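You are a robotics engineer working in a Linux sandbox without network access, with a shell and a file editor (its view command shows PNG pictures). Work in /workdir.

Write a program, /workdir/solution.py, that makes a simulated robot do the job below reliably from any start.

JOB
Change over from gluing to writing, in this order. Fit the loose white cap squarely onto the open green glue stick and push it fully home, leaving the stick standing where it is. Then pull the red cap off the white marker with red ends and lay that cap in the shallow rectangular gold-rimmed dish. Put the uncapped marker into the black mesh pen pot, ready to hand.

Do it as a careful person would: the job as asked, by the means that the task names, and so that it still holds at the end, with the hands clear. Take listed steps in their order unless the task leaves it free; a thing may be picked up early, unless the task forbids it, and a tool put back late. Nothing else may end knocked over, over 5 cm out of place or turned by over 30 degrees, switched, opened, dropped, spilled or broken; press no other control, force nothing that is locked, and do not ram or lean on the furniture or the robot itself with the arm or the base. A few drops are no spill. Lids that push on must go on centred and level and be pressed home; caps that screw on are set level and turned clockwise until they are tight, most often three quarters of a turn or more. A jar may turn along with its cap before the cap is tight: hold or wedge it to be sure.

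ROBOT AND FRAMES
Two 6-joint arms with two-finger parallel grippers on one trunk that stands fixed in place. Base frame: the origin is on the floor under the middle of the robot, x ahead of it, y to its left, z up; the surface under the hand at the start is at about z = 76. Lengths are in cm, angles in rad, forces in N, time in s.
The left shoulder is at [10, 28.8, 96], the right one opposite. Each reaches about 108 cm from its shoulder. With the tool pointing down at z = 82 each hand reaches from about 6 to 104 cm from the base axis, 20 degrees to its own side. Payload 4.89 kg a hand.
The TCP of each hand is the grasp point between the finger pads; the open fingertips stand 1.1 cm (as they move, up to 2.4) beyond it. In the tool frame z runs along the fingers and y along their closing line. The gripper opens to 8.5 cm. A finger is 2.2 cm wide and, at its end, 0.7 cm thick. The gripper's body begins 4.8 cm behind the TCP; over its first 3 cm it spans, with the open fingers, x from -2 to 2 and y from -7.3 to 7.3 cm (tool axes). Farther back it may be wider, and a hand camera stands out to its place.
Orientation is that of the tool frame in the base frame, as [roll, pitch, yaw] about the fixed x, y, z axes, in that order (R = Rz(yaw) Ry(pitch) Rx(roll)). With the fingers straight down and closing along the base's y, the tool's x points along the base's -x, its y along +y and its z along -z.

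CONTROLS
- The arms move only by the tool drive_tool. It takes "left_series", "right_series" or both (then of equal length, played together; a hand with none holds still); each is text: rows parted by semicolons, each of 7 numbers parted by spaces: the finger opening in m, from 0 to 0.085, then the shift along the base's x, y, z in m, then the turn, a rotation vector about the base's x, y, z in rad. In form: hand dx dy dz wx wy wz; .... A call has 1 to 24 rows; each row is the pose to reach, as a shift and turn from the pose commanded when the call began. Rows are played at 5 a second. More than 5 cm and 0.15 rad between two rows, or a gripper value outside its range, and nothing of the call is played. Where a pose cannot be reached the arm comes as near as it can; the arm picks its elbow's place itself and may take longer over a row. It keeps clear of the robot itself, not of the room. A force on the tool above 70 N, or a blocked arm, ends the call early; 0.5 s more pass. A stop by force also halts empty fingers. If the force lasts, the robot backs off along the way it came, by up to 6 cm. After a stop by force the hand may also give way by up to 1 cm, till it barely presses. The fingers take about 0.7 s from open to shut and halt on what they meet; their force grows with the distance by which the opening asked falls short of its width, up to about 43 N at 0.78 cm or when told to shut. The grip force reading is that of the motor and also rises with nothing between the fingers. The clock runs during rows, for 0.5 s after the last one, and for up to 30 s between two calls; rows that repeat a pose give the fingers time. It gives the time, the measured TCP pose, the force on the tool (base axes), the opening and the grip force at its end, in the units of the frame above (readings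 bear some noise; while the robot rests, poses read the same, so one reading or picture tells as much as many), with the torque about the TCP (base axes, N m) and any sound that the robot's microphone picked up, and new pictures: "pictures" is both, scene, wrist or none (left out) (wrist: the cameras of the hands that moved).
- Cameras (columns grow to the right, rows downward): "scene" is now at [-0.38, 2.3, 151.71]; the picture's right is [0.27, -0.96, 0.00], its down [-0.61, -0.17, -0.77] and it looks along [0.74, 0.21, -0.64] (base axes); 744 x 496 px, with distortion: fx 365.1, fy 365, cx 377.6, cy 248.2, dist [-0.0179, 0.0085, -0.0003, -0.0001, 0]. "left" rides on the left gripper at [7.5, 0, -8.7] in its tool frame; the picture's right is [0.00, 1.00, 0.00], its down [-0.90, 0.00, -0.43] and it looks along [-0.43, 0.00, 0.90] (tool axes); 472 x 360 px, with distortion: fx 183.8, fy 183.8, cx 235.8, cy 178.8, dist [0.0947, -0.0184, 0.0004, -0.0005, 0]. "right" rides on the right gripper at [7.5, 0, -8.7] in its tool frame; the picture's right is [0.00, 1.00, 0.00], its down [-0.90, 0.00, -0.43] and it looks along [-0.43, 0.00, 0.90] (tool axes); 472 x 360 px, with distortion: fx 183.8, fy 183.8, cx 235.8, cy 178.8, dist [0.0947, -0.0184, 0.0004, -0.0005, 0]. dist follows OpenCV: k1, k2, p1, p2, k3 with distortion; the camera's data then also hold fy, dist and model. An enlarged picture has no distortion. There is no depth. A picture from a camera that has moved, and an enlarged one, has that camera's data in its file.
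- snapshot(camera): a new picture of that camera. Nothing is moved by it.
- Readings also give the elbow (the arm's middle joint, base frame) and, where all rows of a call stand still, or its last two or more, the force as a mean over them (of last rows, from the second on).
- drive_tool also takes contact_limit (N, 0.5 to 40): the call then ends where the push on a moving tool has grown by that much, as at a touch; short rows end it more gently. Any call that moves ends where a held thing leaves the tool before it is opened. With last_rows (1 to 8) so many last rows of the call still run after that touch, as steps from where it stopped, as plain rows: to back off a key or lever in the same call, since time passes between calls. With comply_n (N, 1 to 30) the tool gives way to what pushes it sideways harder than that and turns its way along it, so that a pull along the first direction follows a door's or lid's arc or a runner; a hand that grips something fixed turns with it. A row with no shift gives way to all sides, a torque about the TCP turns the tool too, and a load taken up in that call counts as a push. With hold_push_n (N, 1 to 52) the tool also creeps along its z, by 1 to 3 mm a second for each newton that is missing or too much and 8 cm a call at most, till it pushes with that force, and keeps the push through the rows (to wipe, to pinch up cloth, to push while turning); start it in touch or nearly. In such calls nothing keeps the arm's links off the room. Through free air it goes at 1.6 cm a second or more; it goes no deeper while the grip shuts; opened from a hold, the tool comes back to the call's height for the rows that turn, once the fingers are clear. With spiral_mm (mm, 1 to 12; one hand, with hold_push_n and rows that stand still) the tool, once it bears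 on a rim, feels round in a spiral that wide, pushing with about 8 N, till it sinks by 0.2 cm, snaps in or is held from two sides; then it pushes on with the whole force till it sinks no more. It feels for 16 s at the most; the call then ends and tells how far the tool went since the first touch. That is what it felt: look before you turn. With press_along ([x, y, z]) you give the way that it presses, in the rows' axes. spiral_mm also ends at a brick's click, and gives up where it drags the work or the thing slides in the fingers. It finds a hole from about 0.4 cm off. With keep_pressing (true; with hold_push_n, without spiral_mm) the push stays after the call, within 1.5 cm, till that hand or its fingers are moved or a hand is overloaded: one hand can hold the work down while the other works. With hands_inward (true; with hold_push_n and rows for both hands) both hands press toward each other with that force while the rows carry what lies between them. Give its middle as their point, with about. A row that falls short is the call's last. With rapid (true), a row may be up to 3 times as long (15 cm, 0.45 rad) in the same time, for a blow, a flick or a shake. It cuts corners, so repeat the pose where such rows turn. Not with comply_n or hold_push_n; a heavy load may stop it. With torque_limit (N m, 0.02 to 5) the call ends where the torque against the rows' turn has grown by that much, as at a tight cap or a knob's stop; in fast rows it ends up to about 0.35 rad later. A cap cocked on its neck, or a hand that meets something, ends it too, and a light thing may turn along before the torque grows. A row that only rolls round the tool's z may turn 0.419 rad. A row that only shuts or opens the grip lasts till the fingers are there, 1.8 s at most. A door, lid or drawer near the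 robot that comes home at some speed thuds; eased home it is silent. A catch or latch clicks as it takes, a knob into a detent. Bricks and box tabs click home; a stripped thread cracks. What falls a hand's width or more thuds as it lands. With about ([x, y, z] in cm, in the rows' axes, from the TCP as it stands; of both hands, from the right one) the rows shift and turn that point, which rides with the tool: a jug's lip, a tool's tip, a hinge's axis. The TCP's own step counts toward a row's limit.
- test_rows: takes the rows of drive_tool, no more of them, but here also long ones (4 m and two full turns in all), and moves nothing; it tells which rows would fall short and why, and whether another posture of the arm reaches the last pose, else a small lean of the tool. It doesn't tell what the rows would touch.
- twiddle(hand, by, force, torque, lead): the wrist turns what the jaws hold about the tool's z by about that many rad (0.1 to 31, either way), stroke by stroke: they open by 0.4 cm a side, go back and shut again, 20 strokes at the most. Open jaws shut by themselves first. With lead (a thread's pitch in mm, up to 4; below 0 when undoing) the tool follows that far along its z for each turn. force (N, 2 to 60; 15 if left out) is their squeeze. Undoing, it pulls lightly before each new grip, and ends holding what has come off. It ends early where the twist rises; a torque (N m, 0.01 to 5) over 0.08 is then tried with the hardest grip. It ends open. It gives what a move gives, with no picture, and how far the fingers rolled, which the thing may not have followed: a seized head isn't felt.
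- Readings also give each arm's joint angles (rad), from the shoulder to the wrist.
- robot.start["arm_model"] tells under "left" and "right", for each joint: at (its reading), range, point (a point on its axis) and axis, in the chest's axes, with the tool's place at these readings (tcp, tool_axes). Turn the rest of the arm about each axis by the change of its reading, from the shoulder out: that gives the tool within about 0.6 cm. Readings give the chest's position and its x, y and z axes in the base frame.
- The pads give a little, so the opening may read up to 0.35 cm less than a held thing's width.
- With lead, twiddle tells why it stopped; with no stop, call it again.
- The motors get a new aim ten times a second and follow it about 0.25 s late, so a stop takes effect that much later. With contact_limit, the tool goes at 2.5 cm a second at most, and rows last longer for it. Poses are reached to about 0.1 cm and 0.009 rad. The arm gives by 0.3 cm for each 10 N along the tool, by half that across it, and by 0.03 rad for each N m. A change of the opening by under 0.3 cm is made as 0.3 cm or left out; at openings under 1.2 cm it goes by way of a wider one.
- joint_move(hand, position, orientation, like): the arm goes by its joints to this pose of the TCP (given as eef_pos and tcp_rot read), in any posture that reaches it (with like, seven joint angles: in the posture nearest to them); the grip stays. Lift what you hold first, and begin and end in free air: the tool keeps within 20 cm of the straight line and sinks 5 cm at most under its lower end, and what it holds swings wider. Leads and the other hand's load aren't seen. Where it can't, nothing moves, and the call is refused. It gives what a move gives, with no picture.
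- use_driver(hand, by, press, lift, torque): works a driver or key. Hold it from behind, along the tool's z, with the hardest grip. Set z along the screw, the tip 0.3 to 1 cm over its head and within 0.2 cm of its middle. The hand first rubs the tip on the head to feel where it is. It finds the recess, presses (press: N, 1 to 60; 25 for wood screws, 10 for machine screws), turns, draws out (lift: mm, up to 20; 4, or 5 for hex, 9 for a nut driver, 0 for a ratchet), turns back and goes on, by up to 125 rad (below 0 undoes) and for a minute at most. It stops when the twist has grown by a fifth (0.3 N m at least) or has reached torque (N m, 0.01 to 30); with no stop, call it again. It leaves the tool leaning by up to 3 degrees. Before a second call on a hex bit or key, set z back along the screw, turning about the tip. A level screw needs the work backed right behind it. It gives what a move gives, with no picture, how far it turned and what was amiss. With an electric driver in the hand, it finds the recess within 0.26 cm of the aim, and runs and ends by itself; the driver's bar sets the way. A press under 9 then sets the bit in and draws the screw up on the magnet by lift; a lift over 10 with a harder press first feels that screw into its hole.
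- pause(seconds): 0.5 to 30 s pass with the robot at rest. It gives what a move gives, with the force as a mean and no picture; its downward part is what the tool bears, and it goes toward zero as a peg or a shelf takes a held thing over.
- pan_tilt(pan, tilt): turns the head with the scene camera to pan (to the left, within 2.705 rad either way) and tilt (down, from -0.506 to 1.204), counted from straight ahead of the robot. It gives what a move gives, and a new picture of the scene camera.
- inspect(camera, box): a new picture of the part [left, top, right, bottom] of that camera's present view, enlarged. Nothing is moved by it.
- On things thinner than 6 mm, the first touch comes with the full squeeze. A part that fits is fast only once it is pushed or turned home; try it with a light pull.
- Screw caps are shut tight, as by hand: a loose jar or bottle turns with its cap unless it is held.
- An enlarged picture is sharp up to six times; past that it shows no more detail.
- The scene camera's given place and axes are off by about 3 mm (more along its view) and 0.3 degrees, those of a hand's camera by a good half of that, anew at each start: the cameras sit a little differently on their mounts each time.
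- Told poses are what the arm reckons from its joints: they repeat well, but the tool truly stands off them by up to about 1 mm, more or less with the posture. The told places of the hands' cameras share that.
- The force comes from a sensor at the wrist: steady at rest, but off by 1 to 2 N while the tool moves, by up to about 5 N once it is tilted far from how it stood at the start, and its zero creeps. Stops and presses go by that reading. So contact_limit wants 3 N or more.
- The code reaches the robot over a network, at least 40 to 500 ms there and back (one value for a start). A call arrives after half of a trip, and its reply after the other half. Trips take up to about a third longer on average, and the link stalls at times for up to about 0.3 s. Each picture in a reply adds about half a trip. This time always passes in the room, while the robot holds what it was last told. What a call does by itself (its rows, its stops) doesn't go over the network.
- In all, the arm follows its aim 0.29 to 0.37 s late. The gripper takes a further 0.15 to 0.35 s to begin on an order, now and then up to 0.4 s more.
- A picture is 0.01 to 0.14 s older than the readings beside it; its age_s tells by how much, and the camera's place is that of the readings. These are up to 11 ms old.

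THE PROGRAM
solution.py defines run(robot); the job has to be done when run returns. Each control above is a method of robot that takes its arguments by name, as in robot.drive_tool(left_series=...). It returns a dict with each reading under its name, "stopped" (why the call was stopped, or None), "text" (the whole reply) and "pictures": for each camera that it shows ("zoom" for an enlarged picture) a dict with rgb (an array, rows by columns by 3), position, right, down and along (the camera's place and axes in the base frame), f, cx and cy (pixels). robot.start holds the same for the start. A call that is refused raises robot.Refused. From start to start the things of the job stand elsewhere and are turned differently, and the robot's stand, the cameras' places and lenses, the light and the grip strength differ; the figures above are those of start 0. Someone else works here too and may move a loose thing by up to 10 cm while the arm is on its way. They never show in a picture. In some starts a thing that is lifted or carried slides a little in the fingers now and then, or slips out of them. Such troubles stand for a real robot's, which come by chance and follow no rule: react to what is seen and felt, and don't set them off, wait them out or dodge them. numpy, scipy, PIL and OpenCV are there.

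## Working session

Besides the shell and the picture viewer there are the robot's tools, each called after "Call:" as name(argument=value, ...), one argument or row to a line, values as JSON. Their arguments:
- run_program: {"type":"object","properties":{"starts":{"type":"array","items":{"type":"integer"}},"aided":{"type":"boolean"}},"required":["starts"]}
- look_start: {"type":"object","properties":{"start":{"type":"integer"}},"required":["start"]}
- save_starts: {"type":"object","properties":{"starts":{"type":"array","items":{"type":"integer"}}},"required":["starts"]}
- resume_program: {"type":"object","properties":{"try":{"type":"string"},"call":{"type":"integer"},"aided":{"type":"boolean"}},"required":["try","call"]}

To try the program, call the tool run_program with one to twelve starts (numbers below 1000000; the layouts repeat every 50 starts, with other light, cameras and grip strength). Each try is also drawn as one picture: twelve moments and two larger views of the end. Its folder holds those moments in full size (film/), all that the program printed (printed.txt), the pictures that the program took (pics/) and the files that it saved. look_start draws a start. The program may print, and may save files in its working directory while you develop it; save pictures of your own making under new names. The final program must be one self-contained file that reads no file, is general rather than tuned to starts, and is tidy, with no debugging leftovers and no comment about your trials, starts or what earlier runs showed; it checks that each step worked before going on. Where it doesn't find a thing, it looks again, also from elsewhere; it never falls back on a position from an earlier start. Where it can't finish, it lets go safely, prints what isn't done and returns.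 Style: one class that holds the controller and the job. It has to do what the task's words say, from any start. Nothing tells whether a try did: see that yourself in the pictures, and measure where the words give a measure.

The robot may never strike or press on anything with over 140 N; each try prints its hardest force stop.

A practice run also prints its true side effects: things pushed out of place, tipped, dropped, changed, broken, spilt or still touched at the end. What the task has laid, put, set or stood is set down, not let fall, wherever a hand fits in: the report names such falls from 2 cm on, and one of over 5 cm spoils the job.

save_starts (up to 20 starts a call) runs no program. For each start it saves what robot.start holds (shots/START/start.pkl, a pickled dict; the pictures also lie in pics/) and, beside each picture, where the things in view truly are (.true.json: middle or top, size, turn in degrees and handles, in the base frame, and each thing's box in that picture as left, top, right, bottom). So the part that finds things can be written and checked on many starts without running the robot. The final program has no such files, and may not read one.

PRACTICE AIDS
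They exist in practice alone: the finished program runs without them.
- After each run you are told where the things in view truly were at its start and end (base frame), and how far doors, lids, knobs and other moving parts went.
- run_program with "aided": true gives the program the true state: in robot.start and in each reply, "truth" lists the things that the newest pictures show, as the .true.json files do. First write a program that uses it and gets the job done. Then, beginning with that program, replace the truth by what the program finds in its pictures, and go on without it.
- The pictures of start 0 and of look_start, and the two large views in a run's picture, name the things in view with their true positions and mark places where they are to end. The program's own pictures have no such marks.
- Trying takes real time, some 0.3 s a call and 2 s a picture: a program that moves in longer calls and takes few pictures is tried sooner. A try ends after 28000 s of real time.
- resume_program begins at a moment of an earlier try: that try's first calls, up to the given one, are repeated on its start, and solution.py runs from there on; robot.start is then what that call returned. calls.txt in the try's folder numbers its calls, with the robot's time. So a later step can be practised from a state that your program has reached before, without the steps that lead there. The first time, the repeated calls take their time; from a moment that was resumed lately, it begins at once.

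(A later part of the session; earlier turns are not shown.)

```bash
cd /workdir; ./sm.sh 042
```

```text
== 042_start24: 23 touch 0.03; right 1.8 0.35; gap 1.21; lane 15/3.5; stri; q 0.83; 91 inset 3.17; 97 pot floor -0.45; in pot 0.0259
== 042_start28: 23 touch 0.14; right 0.6 0.55; gap 1.07; lane 13/1.9; stri (1.7 2.4 78.20) 118; q 0.85; push (3.2 2.7 77.50) 90; q 0.85; 102 inset 2.71; 104 hold bare m0.35 q1.0 e0.1; 108 pot floor -0.22; in pot 0.0265
== 042_start29: 25 touch 0.04; 37 dish scene q 0.47 s 13 REJ e13.1; left 1.8 0.35; gap 1.06; lane 15/3.5; stri (2.6 3.1 77.40) 90; q 0.83; 96 inset 2.30; 103 pot floor -0.26; in pot 0.0266
== 042_start30: 23 touch 0.00; left 0.6 0.35; gap 1.07; lane 11/2.0; stri (1.5 2.4 78.30) 124; q 0.73; 95 glide room 0.5; push (2.8 2.8 77.40) 90; q 0.83; 103 inset 2.76; 110 pot floor -0.22; in pot 0.0280
== 042_start31: 22 touch 0.12; left 1.8 0.35; 54 TROUBLE the marker slipped out of the fingers; left 1.8 0.35; gap 1.14; lane 15/3.5; stri (3.6 3.5 77.40) 90; q 0.84; 124 inset 3.47; 131 pot floor -0.19; in pot 0.0252
== 042_start32: 23 touch 0.02; right 1.8 0.35; 54 TROUBLE the marker slipped out of the fingers; right 1.8 0.35; gap 1.14; 107 dish right q 0.70 s 116 e0.6; lane 12/2.8; stri (3.1 2.8 77.40) 90; q 0.82; 120 inset 2.65; 125 TROUBLE the bare marker slipped out of the fingers; in pot 0.0276
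== 042_start33: 23 touch 1.40; 28 touch 1.39; 33 touch 0.06; right 0.6 0.45; gap 1.07; lane 16/1.5; stri; q 0.87; push (2.8 2.7 77.80) 102; q 0.67; 111 inset 2.31; 117 pot floor -0.23; in pot 0.0272
== 042_start34: 23 touch 0.04; 35 dish scene q 0.50 s 23 REJ e11.6; 36 dish scene q 0.49 s 34 REJ e9.5; 37 dish scene q 0.47 s 16 REJ e14.9; left 0.6 0.35; gap 1.21; lane 11/1.9; stri (2.0 2.5 78.10) 116; q 0.78; push (3.4 2.9 77.70) 99; q 0.85; 106 inset 3.08; 113 pot floor -0.42; in pot 0.0257
== 042_start35: 23 touch 0.10; 35 dish scene q 0.50 s 15 REJ e13.0; 36 dish scene q 0.57 s -5 REJ e25.9; right 1.8 0.35; gap 1.07; lane 15/3.5; stri; q 0.81; 94 inset 3.27; 100 pot floor -0.41; in pot 0.0250
== 042_start36: 23 touch 0.03; left 1.8 0.35; gap 1.14; lane 15/3.5; stri (3.0 3.3 77.40) 90; q 0.84; 94 inset 2.75; 101 pot floor -0.25; in pot 0.0270
== 042_start37: 9 pot scene q 0.24 s 4 REJ e54.4; 23 touch 0.13; 33 pot scene q 0.23 s 4 REJ e54.5; right 0.6 0.35; gap 1.07; lane 12/2.9; stri; q 0.86; 92 inset 2.16; 93 TROUBLE the bare marker slipped out of the fingers; 103 pot scene q 0.28 s 4 REJ e54.5; 104 pot scene q 0.34 s -4 REJ e52.8; 137 TROUBLE the pot is not to be seen; in pot 0.0290
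== 042_start38: 19 hold lid m0.31 q0.9 e0.2; 23 touch 0.07; right 1.8 0.35; gap 1.14; lane 15/3.5; stri (2.6 2.6 77.40) 90; q 0.76; 96 inset 2.53; 102 pot floor -0.27; in pot 0.0255
```

```bash
cd /workdir && ls && wc -l src/*.py && cat final.sh mk.sh
```

```text
__pycache__
e1.py
e2.py
e3.py
e4.py
e5.py
final.sh
lg.sh
lib0.py
mk.sh
mont.py
off.py
old
ov.py
pics
rs.sh
runs
shots
show.sh
sm.sh
solution.py
src
start0
t1.py
t10.py
t11.py
t12.py
t13.py
t14.py
t15.py
t16.py
t17.py
t18.py
t19.py
t2.py
t20.py
t21.py
t22.py
t23.py
t24.py
t25.py
t26.py
t27.py
t28.py
t29.py
t3.py
t30.py
t31.py
t32.py
t33.py
t34.py
t35.py
t36.py
t37.py
t4.py
t5.py
t6.py
t7.py
t8.py
t9.py
tab.py
tru.py
v
  169 src/a_head.py
  251 src/b_motion.py
  331 src/c_vision.py
  130 src/d_grip.py
   67 src/d_rod.py
   69 src/e6.py
   34 src/e7.py
   78 src/e8.py
   10 src/e8b.py
   12 src/e9.py
  101 src/e_glue.py
  349 src/f_marker.py
   25 src/g_run.py
   13 src/t_ex.py
    3 src/t_mk.py
    2 src/t_run.py
   18 src/t_tip.py
  104 src/x_dev.py
    6 src/z_resume.py
 1772 total
#!/bin/bash
# the program without its development hooks
cd /workdir/src; cat a_head.py b_motion.py c_vision.py d_grip.py e_glue.py f_marker.py g_run.py | grep -vE '^\s*self\.(log|keep|keep_pair|dev_\w+)\(' > ../solution.py
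printf '\n\ndef run(robot):\n    Job(robot).run()\n' >> ../solution.py; python3 -m py_compile ../solution.py; grep -nE "log\(|keep\(|dev_|self\.T\b|self\.err" ../solution.py | grep -v np.log
#!/bin/bash
cd /workdir/src; cat a_head.py b_motion.py c_vision.py d_grip.py e_glue.py f_marker.py "$@" x_dev.py > ../solution.py; python3 -m py_compile ../solution.py
```

```bash
cd /workdir && cat src/a_head.py src/b_motion.py
```

```text
import itertools
from collections import namedtuple

import cv2
import numpy as np
from scipy.spatial.transform import Rotation

X, Y, Z = np.eye(3)
ORIGIN = np.zeros(3), np.eye(3)
HANDS = ("left", "right")
OTHER = {"left": "right", "right": "left"}
INWARD = {"left": -1.0, "right": 1.0}
JOINTS = [0, 1, 3, 4, 5, 6]
CAMERA_AXES = ("right", "down", "along")

# Sizes in cm.
TABLE = 76.0
FINGERTIP = 2.35
FOREARM_R, WRIST_R = 6.0, 5.0
STICK_R, STICK_H, SEAT, CAPPED_H = 1.25, 8.3, 6.62, 9.35
LID_R, LID_H, LID_DOME = 1.3, 2.7, 0.22
MARKER_R, MARKER_L, TAIL_L, BARREL_END = 0.7, 12.2, 1.15, 9.55
CAP_R, CAP_BORE, CAP_L = 0.8, 0.6, 3.65
POT_R, POT_H, POT_FLOOR = 4.0, 9.8, 0.7
DISH_HALF, DISH_CORNER, DISH_RIM, DISH_FLOOR = np.array([5.6, 7.9]), 1.5, 78.0, 76.6
CLUTTER = 78.6  # the flat things on the craft mat are no higher than this
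HOVER, PARKING = 12.0, 112.0
ATTEMPTS = 8

# The dish lies beyond the fingers' reach, so the marker, held by its tail, carries its loose cap there.
GAP = 1.12  # drawn out this far, the cap is off its seat and only hangs on the nose
DEEP = 3.5  # how far past the dish's rim the nib goes where the arm allows
VIEWS = (-4.5, 5.5)  # the camera looks into the dish from this far to either side of that way

WOOD = np.array([0.15, -0.245])  # the table's red and blue over green, as logarithms


def unit(v):
    v = np.asarray(v, float)
    return v / np.linalg.norm(v)


def heading(angle, slope=0.0):
    """Unit vector at this azimuth that points down by slope."""
    return np.array([np.cos(angle) * np.cos(slope), np.sin(angle) * np.cos(slope), -np.sin(slope)])


def azimuth(v):
    return np.arctan2(v[1], v[0])


def turn(vector):
    return cv2.Rodrigues(np.asarray(vector, float))[0]


def turn_between(start, end):
    return Rotation.from_matrix(end @ start.T).as_rotvec()


def frame(z, x):
    """Axes with this z and with x as near as may be to the given one."""
    z = unit(z)
    x = unit(x - z * np.dot(x, z))
    return np.column_stack([x, np.cross(z, x), z])


def compose(outer, inner):
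    """A pose (place, axes) given within another, in the frame of that other."""
    return outer[0] + outer[1] @ inner[0], outer[1] @ inner[1]


def inverse(pose):
    return -pose[0] @ pose[1], pose[1].T


def at_height(xy, z):
    return np.array([xy[0], xy[1], z], float)


def steps(size, count):
    """Zero and so many steps to either side of it."""
    return size * np.arange(-count, count + 1)


def beads(start, end, radius, count):
    """Spheres (x, y, z, r) in a row."""
    return np.column_stack([np.linspace(start, end, count), np.full(count, radius)])


def project(picture, points):
    """Pixels of points in a camera's picture."""
    rays = np.atleast_2d(points) - picture["position"]
    flat = np.column_stack([rays @ picture["right"], rays @ picture["down"]])
    flat /= np.maximum(rays @ picture["along"], 1.0)[:, None]
    if picture.get("dist") is not None:
        square = np.minimum((flat ** 2).sum(axis=1, keepdims=True), 3.0)
        flat *= 1 + picture["dist"][0] * square + picture["dist"][1] * square ** 2
    return flat * picture["f"] + [picture["cx"], picture["cy"]]


def circle(count):
    return np.array([heading(angle) for angle in np.linspace(0.01, 2 * np.pi + 0.01, count, endpoint=False)])


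RING = circle(24)
Part = namedtuple("Part", "colour outline margin heights radii")
Kind = namedtuple("Kind", "parts radius length postures least_match least_evidence blurs", defaults=(10, (0.1, 0.035)))
Lane = namedtuple("Lane", "hand nib entry way axes slope")


def drum(colour, start, end, radius, end_radius=None, margin=0.4):
    """A round part along a thing's z, with points on its outline and on a margin around it."""
    end_radius = end_radius or radius
    outline, wider = (np.vstack([(radius + m) * RING + (start - m) * Z, (end_radius + m) * RING + (end + m) * Z])
                      for m in (0, margin))
    return Part(colour, outline, wider, (start, end), (radius, end_radius))


def dish_rim(wider=0.0):
    """Points round the dish, in its own frame."""
    return np.sign(RING) * [*(DISH_HALF - DISH_CORNER), 0] + (DISH_CORNER + wider) * RING


def strokes(segments):
    """Points about 0.25 cm apart on straight edges, and the edges' directions there."""
    rows = [[*point, *unit(end - start)] for start, end in np.array(segments)
            for point in np.linspace(start, end, 4 + int(np.linalg.norm(end - start) / 0.25))[1:-1]]
    return np.hsplit(np.array(rows), 2)


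def pad_edges():
    """The edges of the open fingers' pads that a hand's camera sees, in the tool's frame."""
    tip, base, near, far, face, inner, outer = 0.91, -2.55, 1.01, -0.93, 4.24, 4.47, 5.03
    side = [(near, inner, tip), (near, outer, tip), (near, outer, base), (near, inner, base), (near, inner, tip)]
    rim = [(near, face, tip), (far, face, tip), (far, face, base)]
    one = np.array([*zip(side, side[1:]), *zip(rim, rim[1:])])
    return strokes([*one, *one * [1, -1, 1]])


def lying(radius, span, floor=TABLE):
    """Postures (height, axes) of a round thing on its side."""
    return [(floor + radius, frame(heading(angle), Z)) for angle in np.arange(0, span - 0.1, np.pi / 12)]


UPRIGHT = [(TABLE, np.eye(3))]
LID_POSTURES = UPRIGHT + [(TABLE + LID_H, frame(-Z, X))] + lying(LID_R, 2 * np.pi)[::2]
BODY = [drum("teal", 1.25, SEAT, STICK_R), drum("pale", 0, 1.25, STICK_R)]
TOP = [drum("pale", SEAT, 7.6, 1.0), drum("pale", 7.6, STICK_H - 0.1, 0.86)]
BARREL = [drum("red", 0, TAIL_L, 0.6, 0.68), drum("pale", TAIL_L, BARREL_END, 0.68)]
NOSE = [drum("red", BARREL_END, 10.7, 0.53, margin=0), drum("red", 10.7, MARKER_L, 0.5, 0.08, margin=0)]
KINDS = {
    "stick": Kind(BODY + TOP, STICK_R, STICK_H, UPRIGHT, 0.3),
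    "capped stick": Kind(BODY + [drum("pale", SEAT, CAPPED_H - LID_DOME, LID_R)], LID_R, CAPPED_H, UPRIGHT, 0.3),
    "lid": Kind([drum("pale", 0, LID_H - LID_DOME, LID_R, margin=0.7), drum("grey", -0.01, 0, 1.0, margin=0)],
                LID_R, LID_H, UPRIGHT, 0.5),
    "marker": Kind([drum("red", BARREL_END, BARREL_END + CAP_L, 0.78)] + BARREL, CAP_R, BARREL_END + CAP_L,
                   lying(0.75, 2 * np.pi), 0.4),
    "bare marker": Kind(BARREL + NOSE, MARKER_R, MARKER_L, lying(MARKER_R, 2 * np.pi), 0.4),
    "cap": Kind([drum("red", 0, CAP_L, CAP_R), drum("red", -0.01, 0, CAP_BORE, margin=0)],
                CAP_R, CAP_L, lying(CAP_R, 2 * np.pi), 0.5),
    "pot": Kind([drum("dark", 0, POT_H, POT_R, margin=2.5)], POT_R, POT_H, UPRIGHT, -0.1, 55, (0.4, 0.2)),
    "dish": Kind([Part("grey", dish_rim(-0.2), dish_rim(1.0), (), ())], 0.0, 0.0, [(DISH_RIM, np.eye(3))], 0.4, 55, (0.25, 0.1)),
}


class Trouble(Exception):
    """A step did not work."""


class Job:
    def __init__(self, robot):
        self.robot = robot
        self.last = robot.start
        self.opening = {hand: 8.5 for hand in HANDS}
        self.things = {}  # poses of the things that stand or lie free, by name
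        self.held = {}  # for a hand: the name of what it holds and its pose in the tool's frame
        self.marker = "marker"  # its name, which changes when the cap comes off
        self.heard = ""
        pictures = robot.start["pictures"]
        self.grey = {camera: self.balance(picture) for camera, picture in pictures.items()}
        self.mounts = {hand: self.carried(pictures[hand], inverse(self.pose(hand))) for hand in HANDS}
        self.mount_error = {hand: self.calibrate(hand, pictures[hand]) for hand in HANDS}
        self.head = pictures["scene"]
        model = robot.start["arm_model"]["right"]
        points = np.array(model["point"])[JOINTS]
        across = unit(model["axis"][1])
        self.limits = np.array(model["range"])[JOINTS]
        self.root = points[0] + np.round(robot.start["chest position"])
        self.upper = np.linalg.norm(np.cross(points[2] - points[1], across))
        self.fore = np.linalg.norm(np.cross(points[3] - points[2], across))
        self.fore_offset = (points[3] - points[0]) @ across
        self.offset = (points[4] - points[0]) @ across
        self.knuckle = abs((points[5] - points[4]) @ unit(model["axis"][5]))
        self.tool = (model["tcp"] - points[4]) @ unit(model["tool_axes"][2])

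    # ---- kinematics: the left arm is the mirror image of the right one ----

    def chain(self, hand, q):
        """Tool pose and the points shoulder, elbow, wrist 1, 2 and 3 at joint angles q."""
        ahead, side = heading(q[0]), heading(q[0] + np.pi / 2)
        shoulder = self.root + self.fore_offset * side
        elbow = shoulder + self.upper * (np.sin(q[1]) * ahead + np.cos(q[1]) * Z)
        wrist1 = elbow + self.fore * (np.sin(q[1] + q[2]) * ahead + np.cos(q[1] + q[2]) * Z)
        wrist2 = wrist1 + (self.offset - self.fore_offset) * side
        pitch = q[3] - q[1] - q[2]
        knuckle = np.cos(pitch) * ahead + np.sin(pitch) * Z
        z = np.sin(q[4]) * (np.sin(pitch) * ahead - np.cos(pitch) * Z) + np.cos(q[4]) * side
        x = -np.cos(q[5]) * knuckle - np.sin(q[5]) * np.cross(z, knuckle)
        wrist3 = wrist2 + self.knuckle * knuckle
        mirror = np.array([1.0, INWARD[hand], 1.0])
        points = np.array([shoulder, elbow, wrist1, wrist2, wrist3]) * mirror
        return (wrist3 + self.tool * z) * mirror, frame(z * mirror, x * mirror), points

    def solve(self, hand, p, R, bend=0.09):
        """Joint angles for a tool pose, with the elbow up and bent by at least bend; else None."""
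        mirror = np.array([1.0, INWARD[hand], 1.0])
        z, x = R[:, 2] * mirror, R[:, 0] * mirror
        wrist3 = p * mirror - self.tool * z - self.root
        swing = azimuth(wrist3) - np.arcsin(min(1.0, self.offset / np.hypot(*wrist3[:2])))
        ahead, side = heading(swing), heading(swing + np.pi / 2)
        yaw = np.arccos(np.clip(z @ side, -1, 1))
        pitch = np.arctan2(z @ ahead, -z[2])
        knuckle = np.cos(pitch) * ahead + np.sin(pitch) * Z
        wrist1 = wrist3 - self.knuckle * knuckle
        out, up = wrist1 @ ahead, wrist1[2]
        cosine = (out ** 2 + up ** 2 - self.upper ** 2 - self.fore ** 2) / (2 * self.upper * self.fore)
        if not -1 < cosine <= np.cos(bend) or np.sin(yaw) < 0.3:
            return None
        elbow = np.arccos(cosine)
        lift = np.arctan2(out, up) - np.arctan2(self.fore * np.sin(elbow), self.upper + self.fore * cosine)
        roll = np.arctan2(-x @ np.cross(z, knuckle), -x @ knuckle)
        q = np.array([swing, lift, elbow, pitch + lift + elbow, yaw, roll])
        return q if np.all((q > self.limits[:, 0] + 0.02) & (q < self.limits[:, 1] - 0.02)) else None

    def pose(self, hand):
        angles = self.last[hand + "_tcp_rot"]
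        return np.array(self.last[hand + "_eef_pos"]), Rotation.from_euler("xyz", angles).as_matrix()

    def joints(self, hand):
        return np.array(self.last[hand + "_joint angles"])[JOINTS]

    def shoulder(self, hand):
        return self.root * [1.0, INWARD[hand], 1.0]

    def outward(self, hand, point):
        """Azimuth from this arm's shoulder to a point."""
        return azimuth(point - self.shoulder(hand))

    # ---- clearance ----

    def hand_spheres(self, hand, p, R, opening=None):
        half = (self.opening[hand] if opening is None else opening) / 2
        rows = [beads([0, 0, -11.5], [0, 0, -self.tool], 4.2, 6),
                beads([4.0, 0, -9.7], [8.0, 0, -9.7], 2.6, 3)]
        for s in (-1, 1):
            rows += [beads([x, s * (half + 0.45), 1.85], [x, s * (half + 0.7), -1.5], 0.55, 4) for x in (-0.6, 0.6)]
            rows += [beads([0, s * (half + 1.0), -3.0], [0, s * (4.7 + 0.22 * half), -6.6], 1.6, 4),
                     beads([0, 0, -6.8], [0, s * (4.4 + 0.22 * half), -7.5], 2.0, 4)]
        if hand in self.held:
            name, (foot, axes) = self.held[hand]
            rows.append(beads(foot + 0.5 * axes[:, 2], foot + KINDS[name].length * axes[:, 2],
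                              KINDS[name].radius, 10))
        spheres = np.vstack(rows)
        return np.column_stack([spheres[:, :3] @ R.T + p, spheres[:, 3]])

    def arm_spheres(self, hand, q, opening=None):
        p, R, (shoulder, elbow, wrist1, wrist2, wrist3) = self.chain(hand, q)
        side = unit(wrist2 - wrist1)
        return np.vstack([beads(shoulder + 13 * side, elbow + 13 * side, 7.0, 9),
                          beads(elbow, wrist1, FOREARM_R, 21),
                          beads(wrist1, wrist2, WRIST_R, 6),
                          beads(wrist2, wrist3, WRIST_R, 5),
                          self.hand_spheres(hand, p, R, opening)])

    def posts(self, skip):
        """The things on the table as upright cylinders (x, y, radius, top)."""
        rows = [[0, 0, 0, 0]]
        for name, (p, R) in self.things.items():
            if name not in skip:
                radius, length, lean = KINDS[name].radius, KINDS[name].length, np.hypot(*R[:2, 2])
                for x, y, z in np.linspace(p, p + length * R[:, 2], 2 + int(length * lean)):
                    rows.append([x, y, radius, z + radius * lean])
        return np.array(rows)

    def clearance(self, spheres, skip=(), floor=-100.0):
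        """Least gap between spheres and the things on the table, and a floor at this height."""
        posts = self.posts(skip)
        aside = np.linalg.norm(spheres[:, None, :2] - posts[:, :2], axis=2) - posts[:, 2]
        above = spheres[:, None, 2] - posts[:, 3]
        gaps = np.hypot(np.maximum(aside, 0), np.maximum(above, 0)) + np.minimum(np.maximum(aside, above), 0)
        return np.min(np.minimum(gaps.min(axis=1), spheres[:, 2] - floor) - spheres[:, 3])

    @staticmethod
    def apart(one, two):
        distance = np.linalg.norm(one[:, None, :3] - two[None, :, :3], axis=2)
        return np.min(distance - one[:, None, 3] - two[None, :, 3])

    # ---- motion ----

    def call(self, name, **arguments):
        reply = getattr(self.robot, name)(**arguments)
        if "left_eef_pos" in reply:
            self.last = reply
        self.heard += "".join(line for line in reply["text"].splitlines() if "heard" in line)
        return reply

    def play(self, paths, may_stop=False, **options):
        """Drive the hands through lists of poses, one pose a row."""
        total, done = max(len(path) for path in paths.values()), 0
        while done < total:
            base = {hand: self.pose(hand) for hand in paths}
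            rows = []
            while len(rows) < 24 and done < total:
                row = {}
                for hand, path in paths.items():
                    p, R = path[min(done, len(path) - 1)]
                    row[hand] = [self.opening[hand] / 100, *(p - base[hand][0]) / 100, *turn_between(base[hand][1], R)]
                if max(np.linalg.norm(values[4:]) for values in row.values()) > 2.0:
                    break
                rows.append(row)
                done += 1
            series = {hand + "_series": ";".join(" ".join("%.5f" % v for v in row[hand]) for row in rows)
                      for hand in paths}
            reply = self.call("drive_tool", pictures="none", **series, **options)
            for hand, (name, _) in list(self.held.items()):
                if reply[hand + "_width"] < 0.6 or "(%s hand): the held thing left" % hand in (reply["stopped"] or ""):
                    del self.held[hand]
                    raise Trouble("the %s slipped out of the fingers" % name)
            if reply["stopped"]:
                if may_stop:
                    break
                raise Trouble(reply["stopped"])
        return reply

    @staticmethod
    def sample(curve, step=4.0, swivel=0.125):
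        """Poses along curve(0..1), easing in and out, no farther apart than step and swivel."""
        marks = np.linspace(0, 1, 41)
        poses = [curve(u) for u in marks]
        cost = np.cumsum([0] + [max(np.linalg.norm(a[0] - b[0]) / step,
                                    np.linalg.norm(turn_between(a[1], b[1])) / swivel, 1e-6)
                                for a, b in zip(poses, poses[1:])])
        count = int(np.ceil(cost[-1])) + 2
        pace = np.minimum(1, np.minimum(np.arange(1, count + 1), np.arange(count, 0, -1)) / 2.5)
        return [curve(u) for u in np.interp(np.cumsum(pace) / pace.sum() * cost[-1], cost, marks)]

    def line(self, start, end, step=4.0, swivel=0.125):
        spin = turn_between(start[1], end[1])
        return self.sample(lambda u: (start[0] + u * (end[0] - start[0]), turn(u * spin) @ start[1]), step, swivel)

    def arc(self, hand, start, end, step=4.0, swivel=0.125):
        return self.sample(lambda u: self.chain(hand, start + u * (end - start))[:2], step, swivel)

    def move(self, hand, p, R=None, step=3.0, swivel=0.125, **options):
        now = self.pose(hand)
        return self.play({hand: self.line(now, (p, now[1] if R is None else R), step, swivel)}, **options)

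    def shift(self, hand, by, step=3.0, **options):
        return self.move(hand, self.pose(hand)[0] + by, step=step, **options)

    def fingers(self, hand, opening):
        self.opening[hand] = opening
        self.play({hand: [self.pose(hand)]}, may_stop=True)
        return self.last[hand + "_width"]

    def raised(self, hand, q, rise):
        """Joint angles with the tool higher by rise, drawn toward the shoulder as far as that takes."""
        p, R, _ = self.chain(hand, q)
        back = -heading(self.outward(hand, p))
        found = (self.solve(hand, p + rise * Z + draw * back, R, 0.3) for draw in range(0, 40, 3))
        return next((angles for angles in found if angles is not None), q)

    def travel(self, hand, p, R, step=4.0, swivel=0.125):
        """Go to a pose in free air by the joints, on a way that clears the things and the other arm."""
        start, goal = self.joints(hand), self.solve(hand, p, R)
        if goal is None:
            raise Trouble("a pose is out of the %s arm's reach" % hand)
        other = self.arm_spheres(OTHER[hand], self.joints(OTHER[hand]))

        def room(q):
            spheres = self.arm_spheres(hand, q)
            return min(self.clearance(spheres, floor=TABLE + 3), self.apart(spheres, other))

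        def least_room(way):
            return min(room(q) for a, b in zip(way, way[1:])
                       for q in np.linspace(a, b, 3 + int(np.abs(b - a).max() / 0.08)))

        if room(goal) < 0:
            raise Trouble("something is in the %s arm's way" % hand)
        ways = [[start, goal]]
        for rise in (6, 14, 24):
            first, second = self.raised(hand, start, rise), self.raised(hand, goal, rise)
            ways += [[start, first, goal], [start, second, goal], [start, first, second, goal]]
        for inward in (0.2, 0.45):
            aside = np.array([inward, 0, 0, 0, 0, 0])
            ways.append([start, self.raised(hand, start, 10) - aside, self.raised(hand, goal, 10) - aside, goal])
        needed = min(2.5, room(start) - 0.2, room(goal) - 0.2)
        way = next((way for way in ways if least_room(way) >= needed), None)
        if way is None:
            way = max(ways, key=least_room)
            if least_room(way) < min(needed, 0.5):
                raise Trouble("there is no clear way for the %s arm" % hand)
        path = [pose for a, b in zip(way, way[1:]) for pose in self.arc(hand, a, b, step, swivel)]
        self.play({hand: path[:-1] + [(p, R)]})

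    def park(self, hand):
        spot = np.array([36.0, -66.0 * INWARD[hand], PARKING])
        if np.linalg.norm(self.pose(hand)[0] - spot) > 2:
            self.travel(hand, spot, frame(-Z, -X))

    def rise(self, hand):
        if self.pose(hand)[0][2] < PARKING - HOVER:
            self.move(hand, *self.chain(hand, self.raised(hand, self.joints(hand), HOVER))[:2], step=2.0)

    def withdraw(self, hand):
        """Take an empty hand back the way its fingers point, and out of the way."""
        p, R = self.pose(hand)
        if p[2] < PARKING - 1:
            self.move(hand, p - 6 * R[:, 2], step=2.0)
        self.park(hand)
```

```bash
cd /workdir && cat src/c_vision.py
```

```text
    # ---- seeing ----

    @staticmethod
    def tones(picture):
        """Red over green, blue over green and brightness of each pixel, as logarithms."""
        logs = np.log(cv2.GaussianBlur(picture["rgb"].astype(np.float32), (0, 0), 0.7) + 4)
        return np.dstack([logs[..., 0] - logs[..., 1], logs[..., 2] - logs[..., 1], logs.mean(axis=2)])

    @staticmethod
    def pixels(image, places):
        """An image's values at these places; zero outside of it."""
        return cv2.remap(image, np.float32(places)[:, None], None, cv2.INTER_LINEAR)[:, 0]

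    def balance(self, picture):
        """The tones that grey has in this camera, at the brightness of the wooden table."""
        spots = np.array([[x, y, TABLE] for x in range(46, 110, 2) for y in range(-60, 70, 2)])
        samples = self.pixels(self.tones(picture), project(picture, spots))
        wood = np.array([0.18, -0.28, 0.0])
        for spread in (0.15, 0.08, 0.05):
            wood = np.median(samples[np.hypot(*(samples[:, :2] - wood[:2]).T) < spread], axis=0)
        return wood - [*WOOD, 0]

    def classify(self, camera, picture):
        """Add to a picture its tones and how well each pixel matches each colour, from -1 to 1."""
        tones = self.tones(picture) - self.grey[camera].astype(np.float32)
        red, blue, light = np.moveaxis(tones, 2, 0)
        wood = np.hypot(red - WOOD[0], blue - WOOD[1]) < 0.07
        if wood.mean() > 0.15:
            light = light - np.percentile(light[wood], 60)
        tint = np.hypot(red, blue)
        scores = {"red": (red - 1.5 * np.abs(blue) - 0.3) / 0.15,
                  "teal": np.minimum(-red - 0.03 - np.maximum(blue + 0.12, 0) * 0.7, 0.12 - blue) / 0.08,
                  "pale": np.minimum((0.165 - np.hypot(red - 0.015, blue + 0.025)) / 0.04, (light + 1.1) / 0.15),
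                  "grey": np.minimum((0.22 - tint) / 0.08, (light + 1.3) / 0.2),
                  "dark": np.minimum((-0.2 - light) / 0.12, (0.4 - tint) / 0.08)}
        return dict(picture, tones=tones, colours={name: np.clip(score, -1, 1) for name, score in scores.items()})

    @staticmethod
    def carried(picture, pose):
        """A camera's data, with its place and axes carried along by a pose."""
        axes = {axis: pose[1] @ picture[axis] for axis in CAMERA_AXES}
        return dict(picture, position=pose[0] + pose[1] @ picture["position"], **axes)

    def look(self, camera, points=None):
        """A classified picture of all that a camera sees, or an enlarged one of these points."""
        if points is None:
            picture = self.call("snapshot", camera=camera)["pictures"][camera]
        else:
            view = self.head if camera == "scene" else self.carried(self.mounts[camera], self.pose(camera))
            size = np.array(view["rgb"].shape[1::-1])
            pixels = project(view, points)
            half = size / 2 * np.clip(np.max((np.ptp(pixels, axis=0) + 24) / size), 1 / 6, 0.8)
            middle = np.clip((pixels.min(axis=0) + pixels.max(axis=0)) / 2, half, size - half)
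            box = [int(edge) for edge in (*(middle - half), *(middle + half))]
            picture = self.call("inspect", camera=camera, box=box)["pictures"]["zoom"]
        if camera in HANDS:
            picture = dict(picture, position=picture["position"] + self.pose(camera)[1] @ self.mount_error[camera])
        return self.classify(camera, picture)

    def calibrate(self, hand, picture):
        """How far a hand's camera sits off its told place, in the tool's frame, judged by the open fingers."""
        picture, pose = self.classify(hand, picture), self.pose(hand)
        for blur in (0.14, 0.05):
            score = self.edge_scorer(pad_edges(), pose, picture, blur)
            pose = self.climb(score, pose, (X, Y, Z), (), 0.0, blur, 0.004)
        return (self.pose(hand)[0] - pose[0]) @ pose[1]

    @staticmethod
    def outline(name, pose):
        return np.vstack([part.outline for part in KINDS[name].parts]) @ pose[1].T + pose[0]

    @staticmethod
    def paint(image, pixels, value):
        cv2.fillConvexPoly(image, cv2.convexHull(np.round(16 * pixels).astype(np.int32)), value, cv2.LINE_8, 4)

    def match(self, name, pose, picture, hidden=()):
        """How well a thing's colours at a pose explain a picture: the score and the most that it could be."""
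        p, R = pose
        eye = (picture["position"] - p) @ R
        parts = sorted(KINDS[name].parts, key=lambda part: -np.linalg.norm(part.outline.mean(axis=0) - eye))
        margins = [project(picture, part.margin @ R.T + p) for part in parts]
        outlines = [project(picture, part.outline @ R.T + p) for part in parts]
        low = np.maximum(np.vstack(margins).min(axis=0).astype(int), 0)
        high = np.minimum(np.vstack(margins).max(axis=0).astype(int) + 2, picture["rgb"].shape[1::-1])
        if np.any(high <= low):
            return 0.0, 1.0
        labels = np.zeros((high - low)[::-1], np.uint8)
        for label, pixels in enumerate(margins + outlines + [project(picture, points) for points in hidden], 1):
            self.paint(labels, pixels - low, label)
        score, most = 0.0, 1 + 0.15 * cv2.contourArea(cv2.convexHull(np.float32(np.vstack(outlines))))
        for label, part in enumerate(parts, 1):
            colour = picture["colours"][part.colour][low[1]:high[1], low[0]:high[0]]
            inside = colour[labels == label + len(parts)]
            score += inside.sum() - 1.5 * np.maximum(colour[labels == label], 0).sum()
            most += np.abs(inside).sum()
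        return 1.15 * score, most

    def edges(self, name, pose, picture, hidden):
        """Points on those edges of a thing that show, and the edges' directions, in its own frame."""
        if name == "dish":
            return strokes(list(zip(dish_rim(), np.roll(dish_rim(), -1, axis=0))))
        p, R = pose
        eye, parts, ring = (picture["position"] - p) @ R, KINDS[name].parts, circle(48)
        points, tangents = strokes([
            np.outer(part.radii, heading(azimuth(eye) + side)) + np.outer(part.heights, Z) for part in parts
            for side in np.array([1, -1]) * np.arccos(min(1.0, part.radii[0] / np.hypot(*eye[:2])))])
        rims = [radius * ring + height * Z for part in parts for height, radius in zip(part.heights, part.radii)]
        points, tangents = np.vstack([points] + rims), np.vstack([tangents] + [np.cross(Z, ring)] * len(rims))
        rays = (eye - points) / np.linalg.norm(eye - points, axis=1, keepdims=True)
        x, y, z = np.moveaxis(points[:, None] + np.geomspace(0.05, 14, 40)[:, None] * rays[:, None], 2, 0)
        covered = sum(np.hypot(x, y) < np.interp(z, part.heights, part.radii, 0, 0) - 0.01 for part in parts)
        free = np.ones(picture["rgb"].shape[:2], np.float32)
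        for other in hidden:
            self.paint(free, project(picture, other), 0)
        free = self.pixels(cv2.erode(free, np.ones((7, 7))), project(picture, points @ R.T + p))
        shown = ~covered.any(axis=1) & (free > 0.5)
        return points[shown], tangents[shown]

    def edge_scorer(self, edges, pose, picture, blur):
        """A function that tells how much evidence a picture gives for these edges at a pose near this one."""
        points, tangents = edges
        if len(points) < 10:
            return lambda _: 0.0
        before, after = (project(picture, (points + reach * tangents) @ pose[1].T + pose[0]) for reach in (0, 0.05))
        normals = (after - before)[:, ::-1] * [1, -1] / (np.linalg.norm(after - before, axis=1, keepdims=True) + 1e-9)
        sigma = max(0.7, blur * picture["f"] / np.linalg.norm(pose[0] - picture["position"]))
        smooth = cv2.GaussianBlur(picture["tones"] * np.float32([1, 1, 0.3]), (0, 0), sigma)
        slopes = [2.5 * sigma * slope for slope in np.gradient(smooth, axis=(1, 0))]

        def score(trial):
            pixels = project(picture, points @ trial[1].T + trial[0])
            rightward, downward = (self.pixels(slope, pixels) for slope in slopes)
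            across = np.linalg.norm(rightward * normals[:, :1] + downward * normals[:, 1:], axis=1)
            along = np.linalg.norm(rightward * normals[:, 1:] - downward * normals[:, :1], axis=1)
            step = np.maximum(across - along, 0)
            return np.sum(step / (step + 0.07) - 0.2)
        return score

    @staticmethod
    def climb(score, pose, shifts, turns, half, step, finest):
        """Shift a thing along the given axes, and turn it about the point half along its z, to its best score."""
        moves = np.array([[*v, 0, 0, 0] for v in shifts] + [[0, 0, 0, *v / (half or 6.0)] for v in turns])

        def moved(amounts):
            move = amounts @ moves
            R = turn(move[3:]) @ pose[1]
            return pose[0] + move[:3] + half * (pose[1] - R)[:, 2], R

        axes = np.eye(len(moves))
        single = [sign * axis for axis in axes for sign in (1, -1)]
        double = [a * s + b * t for a, b in itertools.combinations(axes, 2) for s in (0.7, -0.7) for t in (0.7, -0.7)]
        best, value = np.zeros(len(moves)), score(pose)
        for _ in range(120):
            for ways in (single, double):
                trials = [(score(moved(best + step * way)), best + step * way) for way in ways]
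                result, amounts = max(trials, key=lambda trial: trial[0], default=(value, best))
                if result > value:
                    best, value = amounts, result
                    break
            else:
                step /= 2
                if step < finest:
                    break
        return moved(best)

    def fit(self, name, pose, pictures, shifts=(X, Y), turns=(), hidden=(), guesses=()):
        """Fit a thing to pictures by its colours and its edges; gives its pose and the two scores."""
        def colours(trial):
            return np.sum([self.match(name, trial, picture, hidden) for picture in pictures], axis=0)

        def climb(score, start, step, finest):
            return self.climb(score, start, shifts, turns, KINDS[name].length / 2, step, finest)

        def evidence(near, blur):
            scorers = [self.edge_scorer(self.edges(name, near, picture, hidden), near, picture, blur)
                       for picture in pictures]
            return lambda trial: sum(scorer(trial) for scorer in scorers)

        if guesses:
            pose = max(guesses, key=evidence(pose, 0.05))
        else:
            pose = climb(lambda trial: colours(trial)[0], pose, 0.5, 0.03)
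        for blur in KINDS[name].blurs:
            score = evidence(pose, blur)
            pose = climb(score, pose, blur, blur / 10)
        return pose, np.divide(*colours(pose)), score(pose)

    def finger_outlines(self, hand):
        """Corners of the finger pads, with the rim of shade that they throw on what they hold, and of their links."""
        p, R = self.pose(hand)
        half = self.last[hand + "_width"] / 2
        pad = list(itertools.product((-1.1, 1.1), (0.85 * half, half + 0.8), (-4.0, FINGERTIP)))
        link = [(x, y, z) for x in (-1.5, 1.5) for y, z in ((half + 0.3, -1), (half + 2.6, -1.5), (7, -7), (0.6, -6))]
        return [(np.array(corners) * [1, side, 1]) @ R.T + p for corners in (pad, link) for side in (1, -1)]

    def note_hold(self, hand, name, pose):
        """Note how a thing at this pose lies between the fingers, which centre it."""
        foot, axes = compose(inverse(self.pose(hand)), pose)
        self.held[hand] = name, (foot * [1, 0, 1], frame(axes[:, 2] * [1, 0, 1], axes[:, 0]))

    def check_marker(self, hand):
        """Follow a slide of the marker in the fingers by the borders of its red ends; gives how far these moved."""
        (p, R), name, (foot, axes) = self.pose(hand), self.held[hand][0], self.in_hand(hand)
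        y, way, offsets = R[:, 1], axes[:, 2], steps(0.05, 70)
        up, pivot = np.cross(y, way), foot + (p + 1.8 * R[:, 2] - foot) @ way * way
        picture = self.look(hand, np.vstack([self.outline(name, (foot + side * up, axes)) for side in (-2, 2)]))
        effects, slides, likely = [np.zeros(3)], [0.0], np.array([0.4, 0.6, 0.15])
        for height, reddening in ((TAIL_L, -way), (BARREL_END, way)):
            border = foot + height * way + MARKER_R * frame(way, picture["position"] - foot)[:, 0]
            across = frame(border - picture["position"], reddening)[:, 0]
            lines = [project(picture, border + side * y + np.outer(offsets, across)) for side in steps(0.15, 2)]
            red = np.mean([self.pixels(picture["colours"]["red"], line) > 0 for line in lines], axis=0)
            rise = np.correlate(red, np.sign(steps(1, 8)) / 8, "same")
            best = np.argmax(rise * (1 - 0.1 * np.abs(offsets)))
            self.dev_seen(offsets[best], rise[best])
            if rise[best] > 0.2:
                effects.append(likely * ([up, way, np.cross(y, border - pivot)] @ across))
                slides.append(offsets[best])
        if np.abs(slides).max() < 0.33:
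            return 0.0
        raised, drawn, angle = likely * np.linalg.lstsq(effects, slides, rcond=0.05)[0]
        self.note_hold(hand, name, compose((pivot + raised * up + drawn * way, turn(angle * y)), (foot - pivot, axes)))
        return np.abs(slides).max()

    def check_lid(self, hand, picture):
        """Measure how the lid lies between the fingers."""
        foot, axes = self.in_hand(hand)
        x, _, z = self.pose(hand)[1].T
        hidden = [self.outline("stick", self.things["stick"]), *self.finger_outlines(hand)]
        guesses = [(foot + a * x + b * z, axes) for a, b in itertools.product(steps(0.05, 14), steps(0.1, 12))]
        pose, quality, evidence = self.fit("lid", (foot, axes), [picture], (x, z), (), hidden, guesses)
        if (quality < KINDS["lid"].least_match and evidence < 6) or np.linalg.norm(pose[0] - foot) > 0.55:
            raise Trouble("the lid has slid in the fingers")
        self.note_hold(hand, "lid", pose)

    def candidates(self, name, picture, zone, hidden, count=4):
        """A thing's likeliest poses in a zone (x from, x to, y from, y to)."""
        part = KINDS[name].parts[0]
        key, pitch = part.outline.mean(axis=0), max(0.8, np.ptp(part.outline[:, 0]) / 6)
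        grid = np.array(list(itertools.product(np.arange(*zone[:2], pitch), np.arange(*zone[2:], pitch), [0])))
        found = []
        for height, R in KINDS[name].postures:
            spots = grid + (height + (R @ key)[2]) * Z
            for spot in spots[self.pixels(picture["colours"][part.colour], project(picture, spots)) > 0]:
                found.append((np.divide(*self.match(name, (spot - R @ key, R), picture, hidden)), len(found), spot, R))
        kept = []
        for _, _, spot, R in sorted(found, reverse=True):
            if len(kept) < count and all(np.linalg.norm(spot - other) > 4 * pitch for other, _ in kept):
                kept.append((spot, R))
        return [(spot - R @ key, R) for spot, R in kept]

    def others(self, name, camera):
        """Outlines of the other solid things in a camera's view, whose pixels say nothing about this one."""
        known = {**self.things, **{self.held[hand][0]: self.in_hand(hand) for hand in self.held}}
        solid = [self.outline(other, pose) for other, pose in known.items() if other not in (name, "pot", "dish")]
        return solid + (self.finger_outlines(camera) if camera in HANDS else [])

    def measure(self, name, camera, pose):
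        """Fit a resting thing near this pose to an enlarged picture, and note it if it matches."""
        picture, starts = self.look(camera, self.outline(name, pose)), [pose]
        if name == "lid":
            starts = [(at_height(pose[0] + LID_H / 2 * (pose[1] - R)[:, 2], height), R) for height, R in LID_POSTURES]
        elif name == "bare marker":
            starts.append(compose(pose, ((TAIL_L + BARREL_END) * Z, frame(-Z, X))))
        fits = [self.fit(name, (p, R), [picture], (X, Y), [Z] if name == "dish" or abs(R[2, 2]) < 0.5 else [],
                         self.others(name, camera)) for p, R in starts]
        # A lid counts as showing its mouth only where the bore's edge is plain to see.
        merits = [evidence - 22 * ((picture["position"] - p) @ R[:, 2] < 0) if name == "lid" else quality
                  for (p, R), quality, evidence in fits]
        pose, quality, evidence = fits[np.argmax(merits)]
        self.dev_fitted(pose, quality, evidence)
        if quality < KINDS[name].least_match or evidence < KINDS[name].least_evidence:
            return False
        self.things[name] = pose
        return True

    def find(self, name, camera, zone):
        poses = self.candidates(name, self.look(camera), zone, self.others(name, camera))
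        return any(self.measure(name, camera, pose) for pose in poses)

    def look_from_above(self, hand, point):
        """Bring an empty hand's camera over a point, or as near to it as the arm reaches."""
        self.park(OTHER[hand])
        bearing = self.outward(hand, point)
        for pitch in np.radians([90, 75, 60, 45]):
            R = frame(heading(bearing, pitch), -heading(bearing) if pitch > 1.4 else Z)
            p = at_height(point, 96) - 38 * np.cos(pitch) * heading(bearing)
            if self.solve(hand, p, R, 0.25) is not None:
                self.opening[hand] = 8.5
                return self.travel(hand, p, R)
        raise Trouble("the %s hand cannot look at that place" % hand)

    def locate(self, name):
        """Search for a thing with the head's camera, then with those of the empty hands."""
        zone = (100, 142, -25, 25) if name == "dish" else (34, 108, -66, 66)
        self.things.pop(name, None)
        if self.find(name, "scene", zone):
            return
        for x, y in [(112, 0)] if name == "dish" else [(58, 28), (84, 20), (84, -20), (58, -28), (56, 0)]:
            hand = "left" if y > 0 else "right"
            if not self.held:
                self.look_from_above(hand, np.array([x, y, TABLE]))
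                if self.find(name, hand, zone):
                    return self.park(hand)
        raise Trouble("the %s is not to be seen" % name)

    def survey(self, *names):
        for hand in HANDS:
            self.park(hand)
        self.head = self.call("pan_tilt", pan=0.0, tilt=0.75)["pictures"]["scene"]
        self.things.clear()
        for name in names:
            self.locate(name)

    def spot(self, name, hand):
        """Measure a thing anew with a hand's camera, where it was or near there; tells whether it was seen."""
        zone = np.add.outer(self.things[name][0][:2], np.array([-1, 1]) * (14 + KINDS[name].length)).ravel()
        return self.measure(name, hand, self.things[name]) or self.find(name, hand, zone)

    def confirm(self, name, hand):
        """Make sure of a thing's place; gives how far it is from where it was taken to be."""
        before = self.outline(name, self.things[name])
        if not self.spot(name, hand):
            raise Trouble("the %s is no longer where it was" % name)
        return np.linalg.norm(self.outline(name, self.things[name]) - before, axis=1).max()

    def look_closely(self, name):
        hand = "left" if self.things[name][0][1] > -8 else "right"
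        self.look_from_above(hand, self.things[name][0])
        self.confirm(name, hand)
        return hand
```

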